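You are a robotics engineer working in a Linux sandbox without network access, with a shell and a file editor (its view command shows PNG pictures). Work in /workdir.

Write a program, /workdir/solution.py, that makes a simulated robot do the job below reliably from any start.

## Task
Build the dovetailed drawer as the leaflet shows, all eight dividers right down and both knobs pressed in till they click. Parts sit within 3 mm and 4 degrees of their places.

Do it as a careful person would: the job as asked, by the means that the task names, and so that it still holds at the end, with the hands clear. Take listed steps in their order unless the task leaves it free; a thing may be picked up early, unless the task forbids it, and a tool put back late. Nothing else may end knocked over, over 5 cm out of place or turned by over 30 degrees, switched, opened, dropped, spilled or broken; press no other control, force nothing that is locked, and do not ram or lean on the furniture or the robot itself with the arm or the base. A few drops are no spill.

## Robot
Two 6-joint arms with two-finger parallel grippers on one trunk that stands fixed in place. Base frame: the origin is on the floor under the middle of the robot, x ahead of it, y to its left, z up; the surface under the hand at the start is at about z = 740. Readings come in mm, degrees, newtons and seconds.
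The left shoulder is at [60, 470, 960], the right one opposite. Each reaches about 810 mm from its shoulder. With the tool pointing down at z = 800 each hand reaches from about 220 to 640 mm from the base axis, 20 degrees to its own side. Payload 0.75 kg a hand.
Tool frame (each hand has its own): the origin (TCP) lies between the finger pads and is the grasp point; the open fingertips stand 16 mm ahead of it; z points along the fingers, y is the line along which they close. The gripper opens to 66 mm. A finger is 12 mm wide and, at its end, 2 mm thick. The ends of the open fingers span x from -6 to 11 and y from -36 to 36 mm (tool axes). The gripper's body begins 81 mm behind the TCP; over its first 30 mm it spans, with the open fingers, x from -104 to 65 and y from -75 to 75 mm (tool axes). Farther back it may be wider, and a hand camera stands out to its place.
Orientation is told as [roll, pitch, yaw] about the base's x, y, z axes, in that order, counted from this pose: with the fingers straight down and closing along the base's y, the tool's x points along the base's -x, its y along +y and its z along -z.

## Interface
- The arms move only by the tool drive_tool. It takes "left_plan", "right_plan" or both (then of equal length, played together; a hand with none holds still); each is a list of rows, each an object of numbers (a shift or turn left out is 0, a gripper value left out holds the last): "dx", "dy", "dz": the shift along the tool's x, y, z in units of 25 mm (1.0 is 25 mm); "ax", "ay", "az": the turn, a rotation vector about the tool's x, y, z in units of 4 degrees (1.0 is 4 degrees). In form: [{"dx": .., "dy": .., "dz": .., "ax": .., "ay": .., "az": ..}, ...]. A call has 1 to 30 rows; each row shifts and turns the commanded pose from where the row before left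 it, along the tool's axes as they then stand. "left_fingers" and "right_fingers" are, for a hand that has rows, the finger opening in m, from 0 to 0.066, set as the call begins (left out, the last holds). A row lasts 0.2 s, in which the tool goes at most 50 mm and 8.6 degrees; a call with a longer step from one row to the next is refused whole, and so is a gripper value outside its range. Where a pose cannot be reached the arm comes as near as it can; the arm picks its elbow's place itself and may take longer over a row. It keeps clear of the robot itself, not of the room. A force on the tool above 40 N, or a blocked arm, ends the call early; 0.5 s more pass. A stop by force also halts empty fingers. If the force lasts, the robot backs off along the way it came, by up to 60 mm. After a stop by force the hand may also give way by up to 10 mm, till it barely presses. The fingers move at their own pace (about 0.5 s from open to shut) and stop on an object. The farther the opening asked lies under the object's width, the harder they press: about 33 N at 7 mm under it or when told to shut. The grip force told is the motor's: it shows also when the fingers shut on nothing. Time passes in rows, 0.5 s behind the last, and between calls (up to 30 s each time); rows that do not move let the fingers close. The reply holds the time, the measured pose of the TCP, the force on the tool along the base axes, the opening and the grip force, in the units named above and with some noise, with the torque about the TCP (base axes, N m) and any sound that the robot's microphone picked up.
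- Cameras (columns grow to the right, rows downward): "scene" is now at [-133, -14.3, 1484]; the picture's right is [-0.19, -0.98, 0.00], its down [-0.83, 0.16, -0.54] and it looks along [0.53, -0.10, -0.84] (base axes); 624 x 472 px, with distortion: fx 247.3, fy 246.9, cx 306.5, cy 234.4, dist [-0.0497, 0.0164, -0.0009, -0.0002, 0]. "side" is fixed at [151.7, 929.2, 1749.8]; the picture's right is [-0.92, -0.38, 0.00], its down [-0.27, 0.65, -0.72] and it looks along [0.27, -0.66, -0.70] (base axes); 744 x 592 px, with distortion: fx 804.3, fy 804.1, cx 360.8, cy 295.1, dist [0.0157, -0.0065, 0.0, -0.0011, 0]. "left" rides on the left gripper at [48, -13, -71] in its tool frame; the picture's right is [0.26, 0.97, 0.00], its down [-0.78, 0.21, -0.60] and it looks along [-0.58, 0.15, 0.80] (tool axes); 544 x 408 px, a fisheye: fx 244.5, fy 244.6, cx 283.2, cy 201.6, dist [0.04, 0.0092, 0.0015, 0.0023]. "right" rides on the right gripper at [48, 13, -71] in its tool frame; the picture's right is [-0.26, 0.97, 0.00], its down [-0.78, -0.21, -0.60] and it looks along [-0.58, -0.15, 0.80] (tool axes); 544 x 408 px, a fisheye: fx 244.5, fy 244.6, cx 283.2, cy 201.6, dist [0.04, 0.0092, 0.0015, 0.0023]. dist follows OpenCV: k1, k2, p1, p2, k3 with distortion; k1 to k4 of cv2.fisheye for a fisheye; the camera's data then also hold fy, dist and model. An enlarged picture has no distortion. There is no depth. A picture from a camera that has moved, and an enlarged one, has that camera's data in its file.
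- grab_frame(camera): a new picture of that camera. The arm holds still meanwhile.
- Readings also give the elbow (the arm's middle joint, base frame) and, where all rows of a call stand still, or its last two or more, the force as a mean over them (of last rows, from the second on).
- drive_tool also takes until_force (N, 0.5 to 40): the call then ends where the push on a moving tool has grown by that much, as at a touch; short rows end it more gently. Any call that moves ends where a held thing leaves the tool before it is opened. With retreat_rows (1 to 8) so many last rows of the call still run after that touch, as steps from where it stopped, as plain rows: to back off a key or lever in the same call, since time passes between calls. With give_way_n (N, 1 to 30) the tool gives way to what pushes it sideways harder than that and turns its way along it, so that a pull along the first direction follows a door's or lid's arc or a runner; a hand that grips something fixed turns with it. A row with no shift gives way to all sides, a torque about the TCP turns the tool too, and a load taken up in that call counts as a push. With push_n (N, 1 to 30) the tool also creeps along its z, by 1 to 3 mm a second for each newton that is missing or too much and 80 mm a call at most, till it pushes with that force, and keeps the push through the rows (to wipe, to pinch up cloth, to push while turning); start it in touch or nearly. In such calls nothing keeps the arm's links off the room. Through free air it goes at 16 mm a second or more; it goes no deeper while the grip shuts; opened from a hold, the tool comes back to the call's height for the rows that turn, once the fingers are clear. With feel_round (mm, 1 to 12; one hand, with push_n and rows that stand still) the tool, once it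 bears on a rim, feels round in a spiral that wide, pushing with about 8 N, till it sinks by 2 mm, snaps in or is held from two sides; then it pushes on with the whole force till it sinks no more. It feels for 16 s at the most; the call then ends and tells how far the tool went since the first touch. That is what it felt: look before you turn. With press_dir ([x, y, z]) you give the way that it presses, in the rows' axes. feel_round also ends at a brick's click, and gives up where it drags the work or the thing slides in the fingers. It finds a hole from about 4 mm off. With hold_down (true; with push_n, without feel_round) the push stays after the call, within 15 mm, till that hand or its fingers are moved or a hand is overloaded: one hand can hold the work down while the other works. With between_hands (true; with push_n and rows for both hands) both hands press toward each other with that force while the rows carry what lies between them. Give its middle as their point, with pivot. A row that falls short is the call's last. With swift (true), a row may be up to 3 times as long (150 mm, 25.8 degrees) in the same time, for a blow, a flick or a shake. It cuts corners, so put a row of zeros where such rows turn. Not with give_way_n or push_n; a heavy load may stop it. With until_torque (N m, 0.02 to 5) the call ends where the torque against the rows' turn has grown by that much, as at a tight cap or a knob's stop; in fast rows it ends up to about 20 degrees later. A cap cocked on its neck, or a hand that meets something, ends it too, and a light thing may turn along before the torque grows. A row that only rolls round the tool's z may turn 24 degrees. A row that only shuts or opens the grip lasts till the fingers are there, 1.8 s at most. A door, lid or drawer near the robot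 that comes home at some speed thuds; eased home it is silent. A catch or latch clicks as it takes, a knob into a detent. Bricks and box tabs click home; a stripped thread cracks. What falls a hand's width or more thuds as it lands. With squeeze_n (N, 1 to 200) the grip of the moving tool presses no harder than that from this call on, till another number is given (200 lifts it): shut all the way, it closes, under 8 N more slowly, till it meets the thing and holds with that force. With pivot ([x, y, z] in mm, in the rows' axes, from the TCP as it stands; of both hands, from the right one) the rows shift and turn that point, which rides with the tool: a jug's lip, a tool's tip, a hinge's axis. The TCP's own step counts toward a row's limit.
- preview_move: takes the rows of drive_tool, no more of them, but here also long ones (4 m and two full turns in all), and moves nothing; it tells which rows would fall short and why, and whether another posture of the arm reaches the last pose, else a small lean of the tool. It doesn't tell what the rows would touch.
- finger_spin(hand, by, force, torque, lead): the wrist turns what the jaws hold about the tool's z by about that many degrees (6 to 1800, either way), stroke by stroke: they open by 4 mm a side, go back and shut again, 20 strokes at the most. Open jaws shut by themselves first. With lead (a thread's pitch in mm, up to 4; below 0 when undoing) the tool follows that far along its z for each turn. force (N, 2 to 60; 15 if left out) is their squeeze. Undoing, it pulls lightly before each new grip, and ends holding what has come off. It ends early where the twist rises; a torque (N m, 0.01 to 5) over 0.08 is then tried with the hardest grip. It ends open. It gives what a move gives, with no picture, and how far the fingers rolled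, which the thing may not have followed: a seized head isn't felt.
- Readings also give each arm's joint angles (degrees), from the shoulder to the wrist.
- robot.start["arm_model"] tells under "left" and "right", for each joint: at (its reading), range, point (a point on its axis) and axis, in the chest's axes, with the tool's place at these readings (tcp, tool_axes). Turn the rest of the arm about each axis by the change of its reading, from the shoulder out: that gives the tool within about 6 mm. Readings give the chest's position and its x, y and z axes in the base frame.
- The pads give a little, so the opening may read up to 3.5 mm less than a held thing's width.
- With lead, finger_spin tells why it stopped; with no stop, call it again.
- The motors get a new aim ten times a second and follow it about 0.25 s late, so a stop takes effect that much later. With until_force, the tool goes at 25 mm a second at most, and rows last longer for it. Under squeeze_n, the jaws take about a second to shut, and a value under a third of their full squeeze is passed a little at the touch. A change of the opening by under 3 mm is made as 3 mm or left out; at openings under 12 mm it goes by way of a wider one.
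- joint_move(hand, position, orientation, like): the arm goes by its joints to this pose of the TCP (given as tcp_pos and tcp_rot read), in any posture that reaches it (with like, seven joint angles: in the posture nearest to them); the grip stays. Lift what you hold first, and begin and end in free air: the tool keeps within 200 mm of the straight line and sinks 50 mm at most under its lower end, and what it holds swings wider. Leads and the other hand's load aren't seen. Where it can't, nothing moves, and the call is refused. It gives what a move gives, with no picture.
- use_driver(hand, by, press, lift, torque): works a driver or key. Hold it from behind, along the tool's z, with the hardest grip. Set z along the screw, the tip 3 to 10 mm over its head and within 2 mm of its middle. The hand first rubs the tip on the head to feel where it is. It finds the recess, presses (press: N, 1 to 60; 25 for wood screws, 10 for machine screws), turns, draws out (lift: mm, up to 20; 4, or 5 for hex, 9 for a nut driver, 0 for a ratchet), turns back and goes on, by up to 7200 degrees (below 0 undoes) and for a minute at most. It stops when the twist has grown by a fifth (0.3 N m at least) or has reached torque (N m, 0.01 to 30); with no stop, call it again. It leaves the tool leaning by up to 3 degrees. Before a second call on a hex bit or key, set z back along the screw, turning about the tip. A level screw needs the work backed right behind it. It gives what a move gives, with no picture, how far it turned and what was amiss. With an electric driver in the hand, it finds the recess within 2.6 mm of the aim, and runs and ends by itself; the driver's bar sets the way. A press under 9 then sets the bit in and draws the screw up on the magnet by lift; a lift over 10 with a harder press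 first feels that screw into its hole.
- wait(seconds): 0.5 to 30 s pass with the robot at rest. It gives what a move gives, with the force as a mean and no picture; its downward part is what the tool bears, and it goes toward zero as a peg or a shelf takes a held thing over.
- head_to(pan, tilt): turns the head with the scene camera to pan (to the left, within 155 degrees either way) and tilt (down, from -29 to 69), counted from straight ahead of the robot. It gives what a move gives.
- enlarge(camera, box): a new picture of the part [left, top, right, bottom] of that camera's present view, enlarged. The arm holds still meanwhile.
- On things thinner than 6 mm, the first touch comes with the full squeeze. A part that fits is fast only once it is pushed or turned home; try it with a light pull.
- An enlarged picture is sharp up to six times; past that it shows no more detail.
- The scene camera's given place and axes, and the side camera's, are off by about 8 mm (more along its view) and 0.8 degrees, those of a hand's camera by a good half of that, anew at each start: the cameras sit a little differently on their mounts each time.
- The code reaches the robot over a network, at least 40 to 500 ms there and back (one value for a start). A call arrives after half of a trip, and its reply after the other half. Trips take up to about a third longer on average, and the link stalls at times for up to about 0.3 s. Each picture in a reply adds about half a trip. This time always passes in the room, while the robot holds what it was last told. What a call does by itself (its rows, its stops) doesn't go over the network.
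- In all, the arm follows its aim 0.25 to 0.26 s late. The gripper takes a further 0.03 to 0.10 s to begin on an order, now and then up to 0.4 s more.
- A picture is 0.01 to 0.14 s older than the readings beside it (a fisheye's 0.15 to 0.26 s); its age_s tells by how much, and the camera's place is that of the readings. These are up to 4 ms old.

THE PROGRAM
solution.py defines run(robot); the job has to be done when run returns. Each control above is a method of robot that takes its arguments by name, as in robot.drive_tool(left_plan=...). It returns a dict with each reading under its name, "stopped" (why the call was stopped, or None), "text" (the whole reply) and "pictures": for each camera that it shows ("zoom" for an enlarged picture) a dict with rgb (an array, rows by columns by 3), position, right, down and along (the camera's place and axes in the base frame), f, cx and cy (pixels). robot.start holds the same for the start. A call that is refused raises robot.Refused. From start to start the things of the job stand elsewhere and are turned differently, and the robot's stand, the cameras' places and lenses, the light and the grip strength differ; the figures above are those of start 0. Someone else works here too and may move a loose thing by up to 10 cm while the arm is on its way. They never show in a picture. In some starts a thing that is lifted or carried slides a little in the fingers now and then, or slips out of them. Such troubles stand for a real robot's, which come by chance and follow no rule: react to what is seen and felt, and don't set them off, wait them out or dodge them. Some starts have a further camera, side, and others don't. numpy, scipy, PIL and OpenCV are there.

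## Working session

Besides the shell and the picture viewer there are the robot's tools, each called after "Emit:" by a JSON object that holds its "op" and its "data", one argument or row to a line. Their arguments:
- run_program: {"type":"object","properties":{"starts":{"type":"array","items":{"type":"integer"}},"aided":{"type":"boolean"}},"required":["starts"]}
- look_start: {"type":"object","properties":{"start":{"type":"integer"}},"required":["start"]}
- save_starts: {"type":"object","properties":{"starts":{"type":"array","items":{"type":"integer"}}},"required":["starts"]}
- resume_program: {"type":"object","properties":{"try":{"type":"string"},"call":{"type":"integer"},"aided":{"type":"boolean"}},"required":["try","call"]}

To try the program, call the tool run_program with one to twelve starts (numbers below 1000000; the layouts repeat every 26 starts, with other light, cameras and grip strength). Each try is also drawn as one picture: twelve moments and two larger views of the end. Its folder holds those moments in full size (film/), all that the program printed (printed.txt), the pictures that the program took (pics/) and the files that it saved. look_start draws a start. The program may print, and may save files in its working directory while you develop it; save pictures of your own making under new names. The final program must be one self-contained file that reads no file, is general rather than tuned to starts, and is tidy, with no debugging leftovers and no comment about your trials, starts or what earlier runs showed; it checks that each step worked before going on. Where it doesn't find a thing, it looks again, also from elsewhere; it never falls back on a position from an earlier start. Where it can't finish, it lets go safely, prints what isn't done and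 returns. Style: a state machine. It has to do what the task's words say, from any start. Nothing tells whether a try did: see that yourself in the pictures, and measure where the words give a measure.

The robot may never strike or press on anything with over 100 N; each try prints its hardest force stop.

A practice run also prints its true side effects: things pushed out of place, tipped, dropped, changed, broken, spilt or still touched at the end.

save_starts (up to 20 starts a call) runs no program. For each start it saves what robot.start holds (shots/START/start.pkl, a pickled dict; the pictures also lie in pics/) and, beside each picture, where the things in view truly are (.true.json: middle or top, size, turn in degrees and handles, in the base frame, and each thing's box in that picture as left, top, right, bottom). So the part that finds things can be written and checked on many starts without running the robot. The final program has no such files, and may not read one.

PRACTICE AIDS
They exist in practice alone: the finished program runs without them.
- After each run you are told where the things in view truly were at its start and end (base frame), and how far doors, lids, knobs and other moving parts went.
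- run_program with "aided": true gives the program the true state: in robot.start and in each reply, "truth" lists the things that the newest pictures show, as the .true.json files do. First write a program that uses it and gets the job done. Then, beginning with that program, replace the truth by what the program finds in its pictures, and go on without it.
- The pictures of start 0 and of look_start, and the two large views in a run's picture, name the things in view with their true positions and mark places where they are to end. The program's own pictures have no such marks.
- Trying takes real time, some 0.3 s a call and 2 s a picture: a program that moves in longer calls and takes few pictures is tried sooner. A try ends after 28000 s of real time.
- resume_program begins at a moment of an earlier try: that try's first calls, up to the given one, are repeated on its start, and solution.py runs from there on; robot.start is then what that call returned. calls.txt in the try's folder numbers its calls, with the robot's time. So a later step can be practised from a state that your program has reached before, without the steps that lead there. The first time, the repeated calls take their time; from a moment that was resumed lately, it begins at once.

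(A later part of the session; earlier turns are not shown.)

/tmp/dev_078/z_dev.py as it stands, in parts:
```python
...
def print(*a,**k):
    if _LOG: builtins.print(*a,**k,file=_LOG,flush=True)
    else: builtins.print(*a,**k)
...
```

View /workdir/pics/m.png

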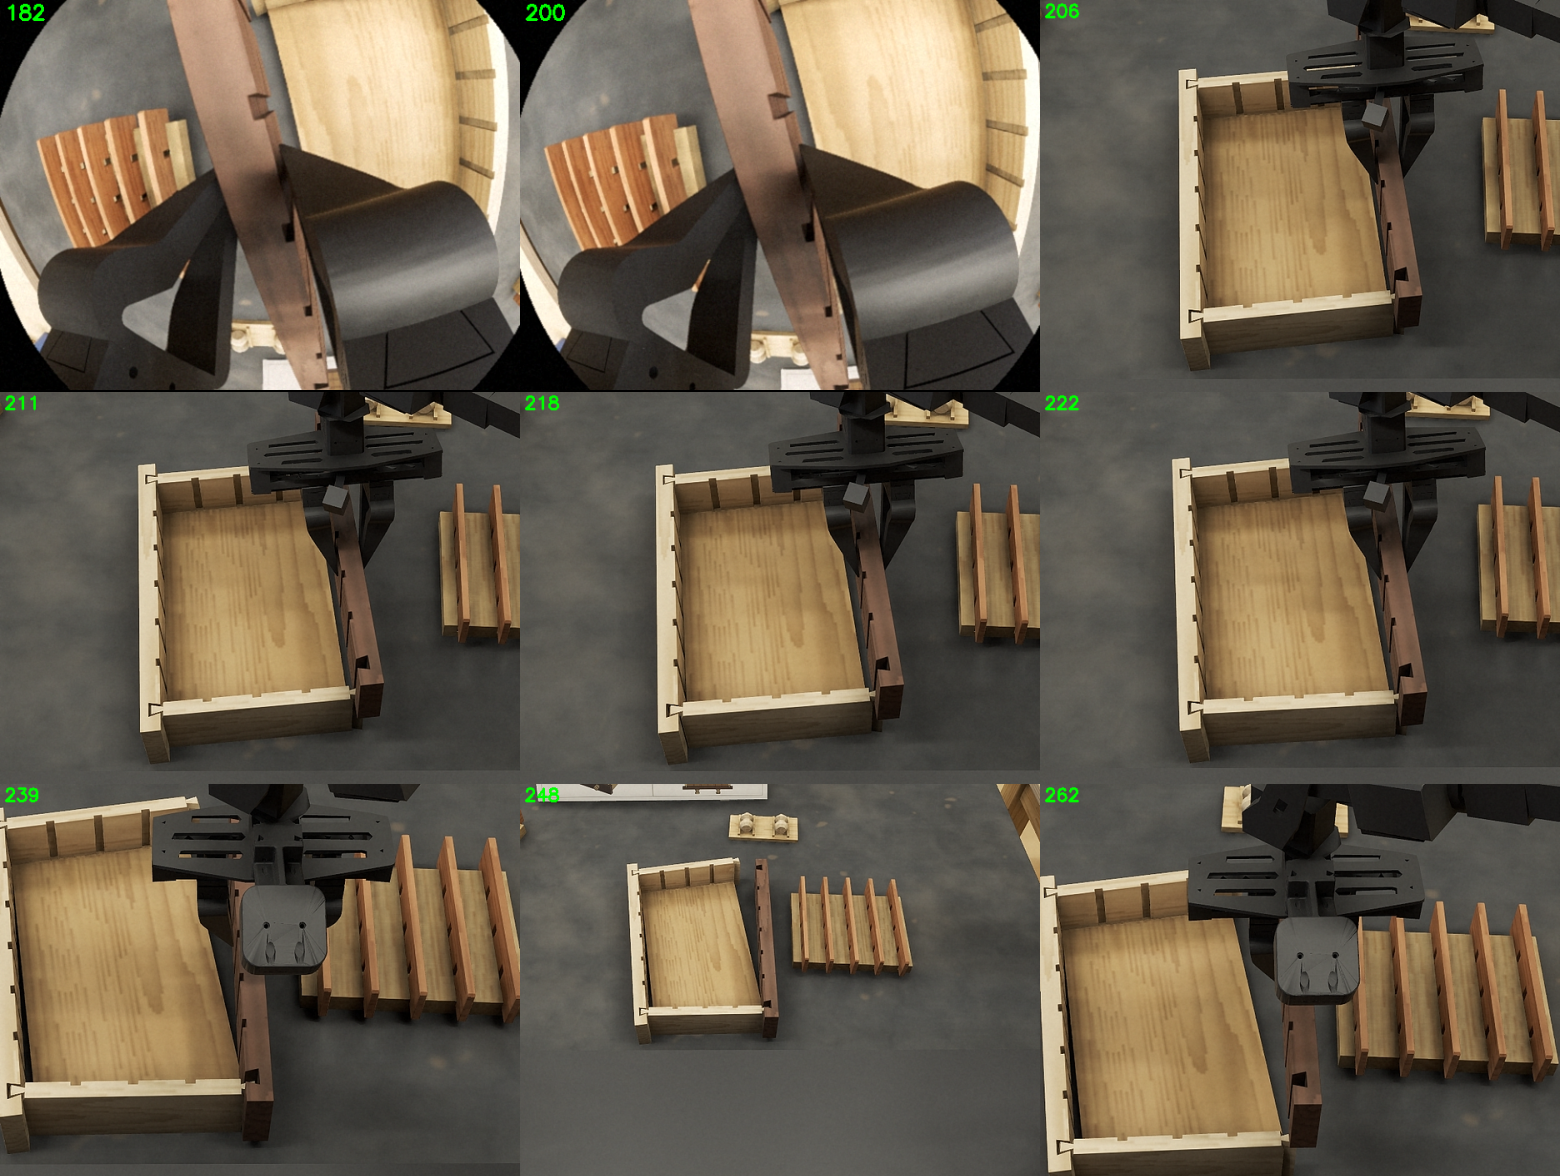

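```bash
cd /workdir; python - <<'E'
import cv2
im=cv2.imread('runs/079_start231/film.png'); print(im.shape)
E
for s in $(seq 221 232); do echo "== $s: $(tr '\n' '|' < runs/079_start$s/printed.txt | cut -c1-400)"; done; ls runs/079_start231/pics | tail -8
```

```text
(1000, 1280, 3)
== 221: The drawer is built.|
== 222: short divider 4: it sticks on the way down|The drawer is built.|
== 223: The drawer is built.|
== 224: the face: the right arm was stopped: stopped in row 18 (right hand): the held thing left the tool; the commanded pose is now the measured one|long divider 1: one end stands on the rim|short divider 1: the short is not where it should be|short divider 1: the short is not where it should be|short divider 3: the short is not where it should be|short divider 3: the short is not where it should be|shor
== 225: The drawer is built.|
== 226: The drawer is built.|
== 227: short divider 1: its end does not find the groove|short divider 4: one end stands on the rim|The drawer is built.|
== 228: short divider 5: its end does not find the groove|The drawer is built.|
== 229: The drawer is built.|
== 230: short divider 2: it does not hang in the fingers as it was taken|short divider 5: its end does not find the groove|The drawer is built.|
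== 231: the back: it stands on the tails|long divider 1: one end stands on the rim|long divider 2: one end stands on the rim|The drawer is built.|
== 232: the face: it stands on the tails|the face: the bottom is not where it should be|the face: the face is not where it should be|the face: the bottom is not where it should be|the face: the bottom is not where it should be|the face: the bottom is not where it should be|the face: the bottom is not where it should be|the face: the bottom is not where it should be|the face: the bottom is not where it sho
840_right.json
840_right.png
841_zoom.json
841_zoom.png
847_right.json
847_right.png
848_zoom.json
848_zoom.png
```

View /workdir/runs/079_start231/film.png

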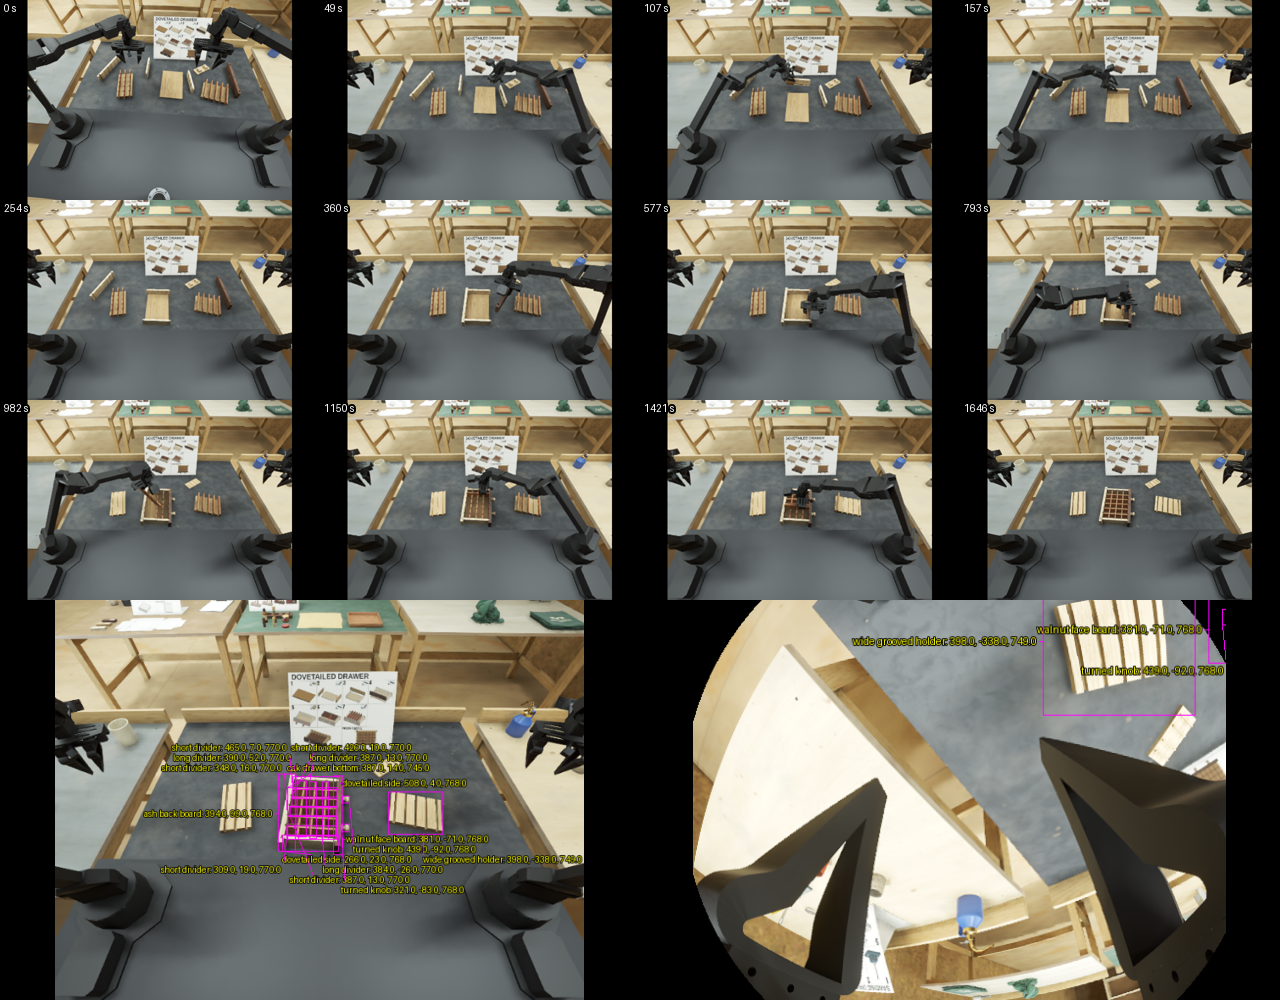

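```bash
cd /workdir; python - <<'E'
import cv2, numpy as np
S=list(range(221,232))
ims=[]
for s in S:
    im=cv2.imread(f'runs/079_start{s}/film.png')[700:930,110:590]
    im=cv2.resize(im,None,fx=2.0,fy=2.0,interpolation=cv2.INTER_CUBIC)
    cv2.putText(im,str(s),(5,25),0,.9,(0,255,0),2); ims.append(im)
ims.append(np.zeros_like(ims[0]))
for k in range(3):
    q=ims[4*k:4*k+4]
    cv2.imwrite(f'pics/end{k}.png',np.vstack([np.hstack(q[:2]),np.hstack(q[2:])]))
E
cat runs/079_start224/printed.txt
```

```text
the face: the right arm was stopped: stopped in row 18 (right hand): the held thing left the tool; the commanded pose is now the measured one
long divider 1: one end stands on the rim
short divider 1: the short is not where it should be
short divider 1: the short is not where it should be
short divider 3: the short is not where it should be
short divider 3: the short is not where it should be
short divider 5: it is not down
The drawer is built.
```

View /workdir/pics/end0.png

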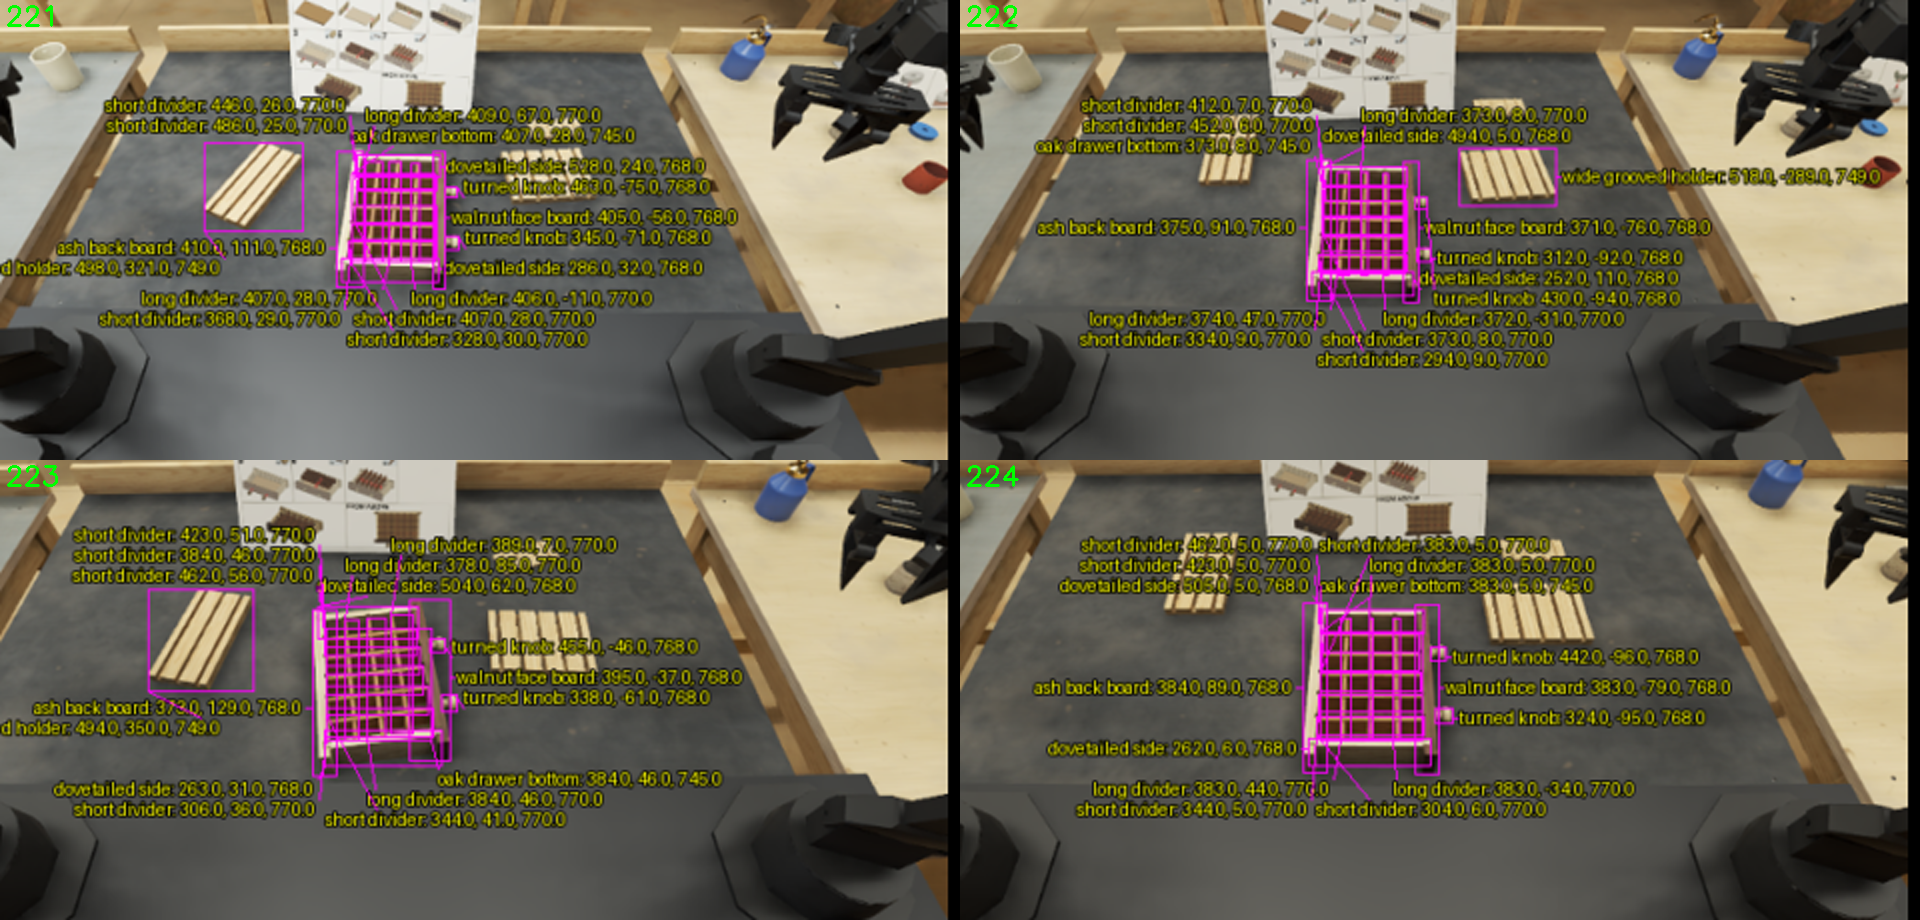

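View /workdir/pics/end1.png

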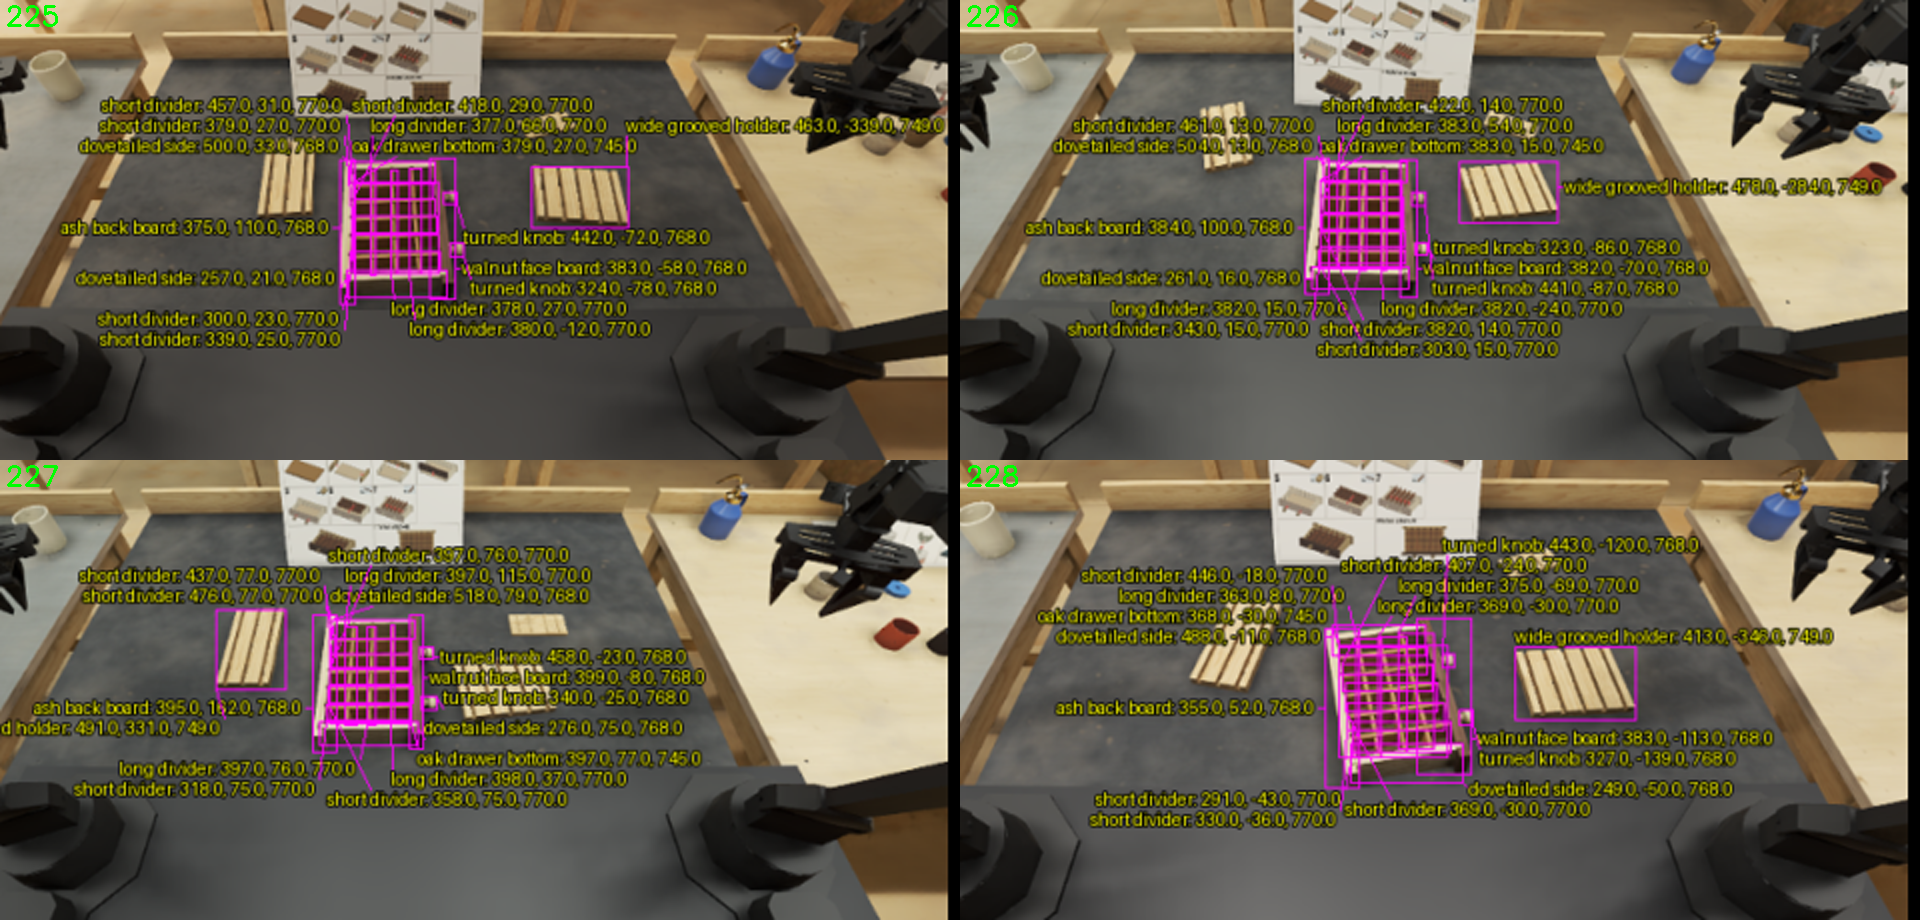

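View /workdir/pics/end2.png

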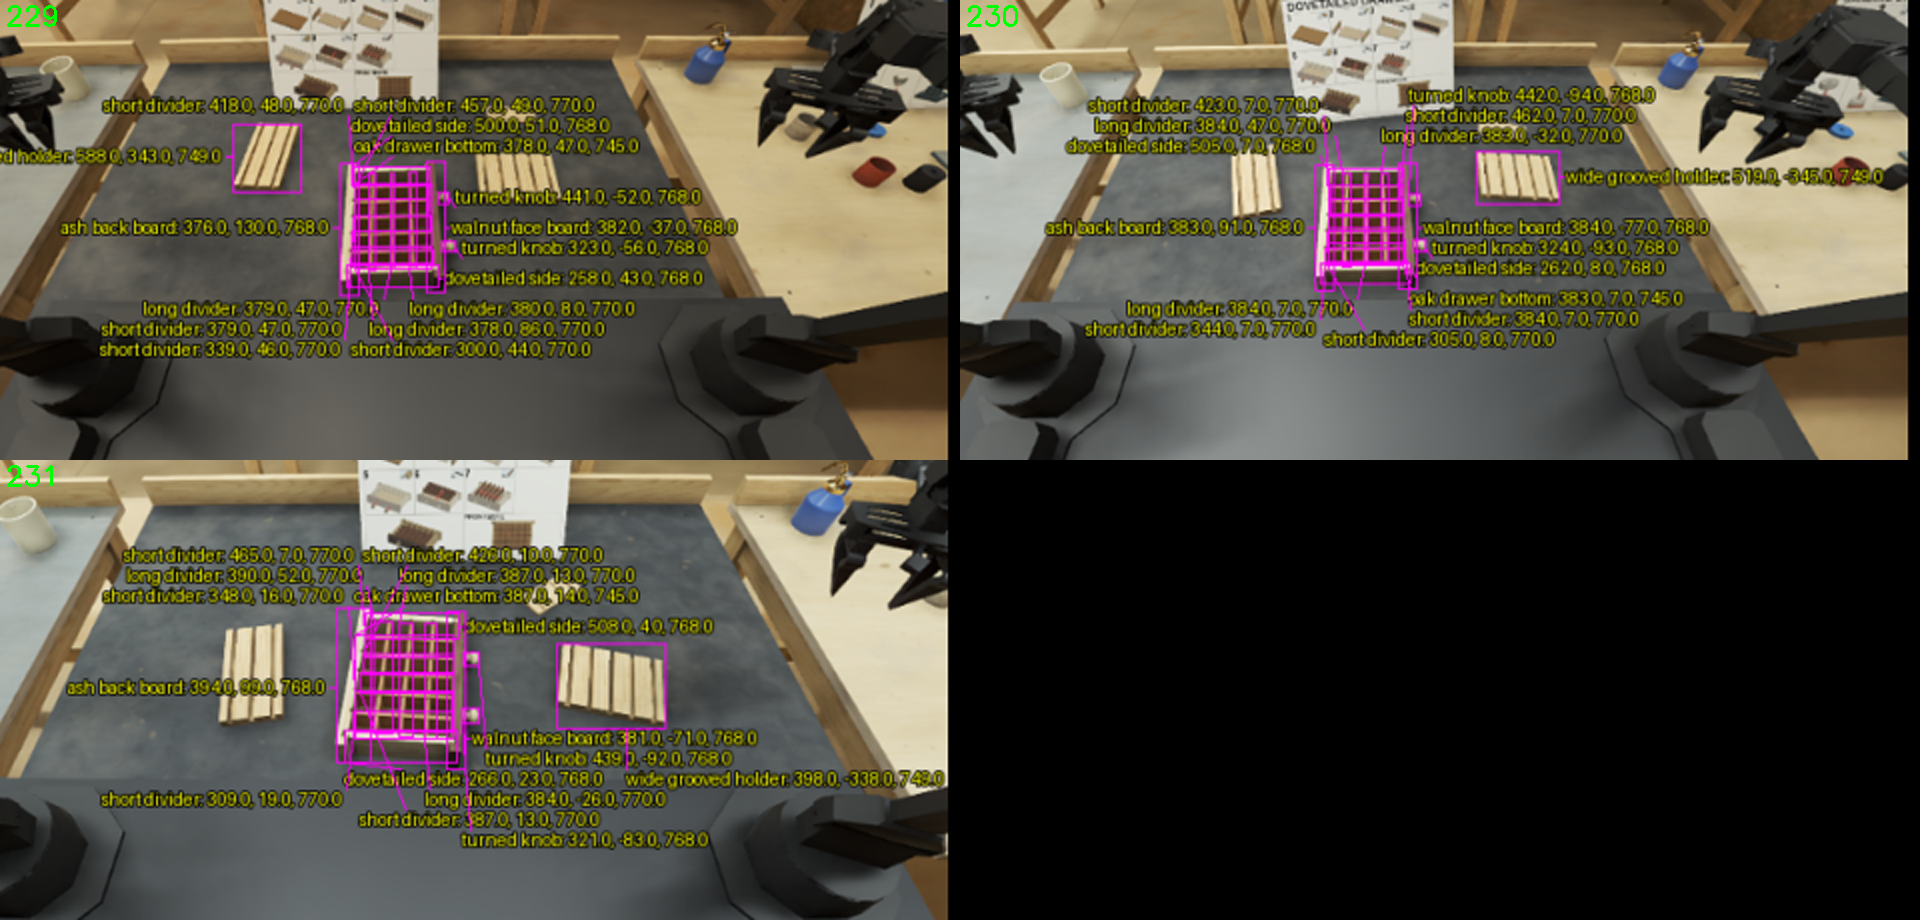

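```bash
cd /workdir; python - <<'E'
import numpy as np
D={
221:"407 28;528 24;286 32;410 111;405 -56;409 67;407 28;406 -11;446 26;486 25;368 29;407 28;328 30;463 -75;345 -71",
222:"373 8;494 5;252 11;375 91;371 -76;373 8;374 47;372 -31;412 7;452 6;334 9;373 8;294 9;312 -92;430 -94",
223:"384 46;504 62;263 31;373 129;395 -37;389 7;378 85;384 46;423 51;384 46;462 56;306 36;344 41;455 -46;338 -61",
224:"383 5;505 5;262 6;384 89;383 -79;383 5;383 44;383 -34;462 5;423 5;383 5;344 5;304 6;442 -96;324 -95",
225:"379 27;500 33;257 21;375 110;383 -58;377 66;378 27;380 -12;457 31;418 29;379 27;300 23;339 25;442 -72;324 -78",
226:"383 15;504 13;261 16;384 100;382 -70;383 54;382 15;382 -24;422 14;461 13;343 15;382 14;303 15;323 -86;441 -87",
227:"397 77;518 79;276 75;395 162;399 -8;397 115;397 76;398 37;397 76;437 77;476 77;318 75;358 75;458 -23;340 -25",
228:"368 -30;488 -11;249 -50;355 52;383 -113;363 8;375 -69;369 -30;446 -18;407 -24;291 -43;330 -36;369 -30;443 -120;327 -139",
229:"378 47;500 51;258 43;376 130;382 -37;379 47;380 8;378 86;418 48;457 49;379 47;339 46;300 44;441 -52;323 -56",
230:"383 7;505 7;262 8;383 91;384 -77;384 47;383 -32;384 7;423 7;462 7;344 7;384 7;305 8;442 -94;324 -93",
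231:"387 14;508 4;266 23;394 99;381 -71;390 52;387 13;384 -26;465 7;426 10;348 16;309 19;387 13;439 -92;321 -83"}
seats=[[(0,0)],[(121,0),(-121,0)],[(0,83)],[(0,-84)],[(0,y) for y in(-39,0,39)],[(x*39.33,0) for x in range(-2,3)],[(59,-100.5),(-59,-100.5)]]
kinds=[0,1,1,2,3,4,4,4,5,5,5,5,5,6,6]
for s,t in D.items():
    P=np.array([[float(v) for v in p.split()] for p in t.split(';')]); z=P[:,0]+1j*P[:,1]
    d=z[1]-z[2]; d*=np.sign(d.real); L=(z-z[0])/(d/abs(d))
    e=[min(abs(l-complex(*q)) for q in seats[k]) for l,k in zip(L,kinds)]
    print(s,'worst %.1f mm (part %d)'%(max(e),np.argmax(e)),'back y %.1f face y %.1f'%(L[3].imag,L[4].imag),'knobs from face',np.round((L[4]-L[13:]).imag,1))
E
python /tmp/m2.py; python /tmp/unused.py; python -m py_compile solution.py && echo compiles; grep -nE "open\(|truth|pickle|imwrite|np\.load|imread" solution.py | head
```

```text
221 worst 0.8 mm (part 4) back y 83.1 face y -84.0 knobs from face [17.1 17. ]
222 worst 1.1 mm (part 13) back y 83.0 face y -84.0 knobs from face [17.5 16.5]
223 worst 1.1 mm (part 2) back y 83.7 face y -83.7 knobs from face [16.6 16.5]
224 worst 1.2 mm (part 3) back y 84.0 face y -84.0 knobs from face [16.8 16.2]
225 worst 2.0 mm (part 14) back y 83.1 face y -85.1 knobs from face [16.9 17.1]
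226 worst 2.0 mm (part 3) back y 85.0 face y -85.0 knobs from face [16.7 16.3]
227 worst 2.1 mm (part 3) back y 85.0 face y -85.0 knobs from face [16. 16.]
228 worst 1.5 mm (part 4) back y 83.0 face y -84.3 knobs from face [16.6 16.6]
229 worst 1.3 mm (part 7) back y 83.0 face y -84.1 knobs from face [16.9 17. ]
230 worst 1.3 mm (part 4) back y 84.0 face y -84.0 knobs from face [16.8 16.2]
231 worst 2.3 mm (part 3) back y 85.3 face y -85.2 knobs from face [16.4 16.7]
209 worst 2.2 mm (part 3) 0.1 deg knobs from face [16.2 15.9]
210 worst 2.2 mm (part 3) 0.4 deg knobs from face [16.3 16.7]
211 worst 1.5 mm (part 5) 0.2 deg knobs from face [16.8 17.2]
212 worst 1.2 mm (part 2) 0.1 deg knobs from face [16.8 17.2]
213 worst 0.8 mm (part 6) 0.8 deg knobs from face [16.2 16.8]
214 worst 1.5 mm (part 13) 0.1 deg knobs from face [17.  16.9]
215 worst 1.6 mm (part 12) 0.7 deg knobs from face [16.6 16.4]
216 worst 2.8 mm (part 14) 0.8 deg knobs from face [16.8 17.2]
217 worst 2.2 mm (part 3) 0.2 deg knobs from face [17.1 16.9]
218 worst 1.4 mm (part 4) 0.7 deg knobs from face [16.  16.3]
219 worst 1.5 mm (part 13) 0.9 deg knobs from face [17. 16.]
220 worst 1.1 mm (part 5) 0.4 deg knobs from face [16.6 16.4]
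def run
def __len__
attr never read []
132 []
["# A board's frame lies in the middle of its underside, with x along it and y toward its grooves.", '# The normal points away from the face that is seen (of an outline) or lit (of a crease).', "# Shift and tilt of the arm's foot, joint offsets, sag of the links, shift and turn of the tool.", '# The wrist would flip over on that way, so the joints go evenly instead.', '# Things that stand on the table by themselves, each followed by what it carries.', '# Parts that have fallen or were set down: strays lie anyhow at a known place, lost ones are yet to be found.', "# The height of the fingertips in the part's frame, and their places along it, between grooves and notches.", '# Where the part comes down, as seen from its seat.', '# The lower corner of a leaning fingertip has to stay above the rails of the tray.', '# A shallower hold leaves more room between the long dividers.', '# ---- helpers', '# ---- making ready', '# ---- fetching a part', '# ---- fitting it', '# ---- checking it, and pushing it home', '# ---- ending, and getting out of trouble']
compiles
```

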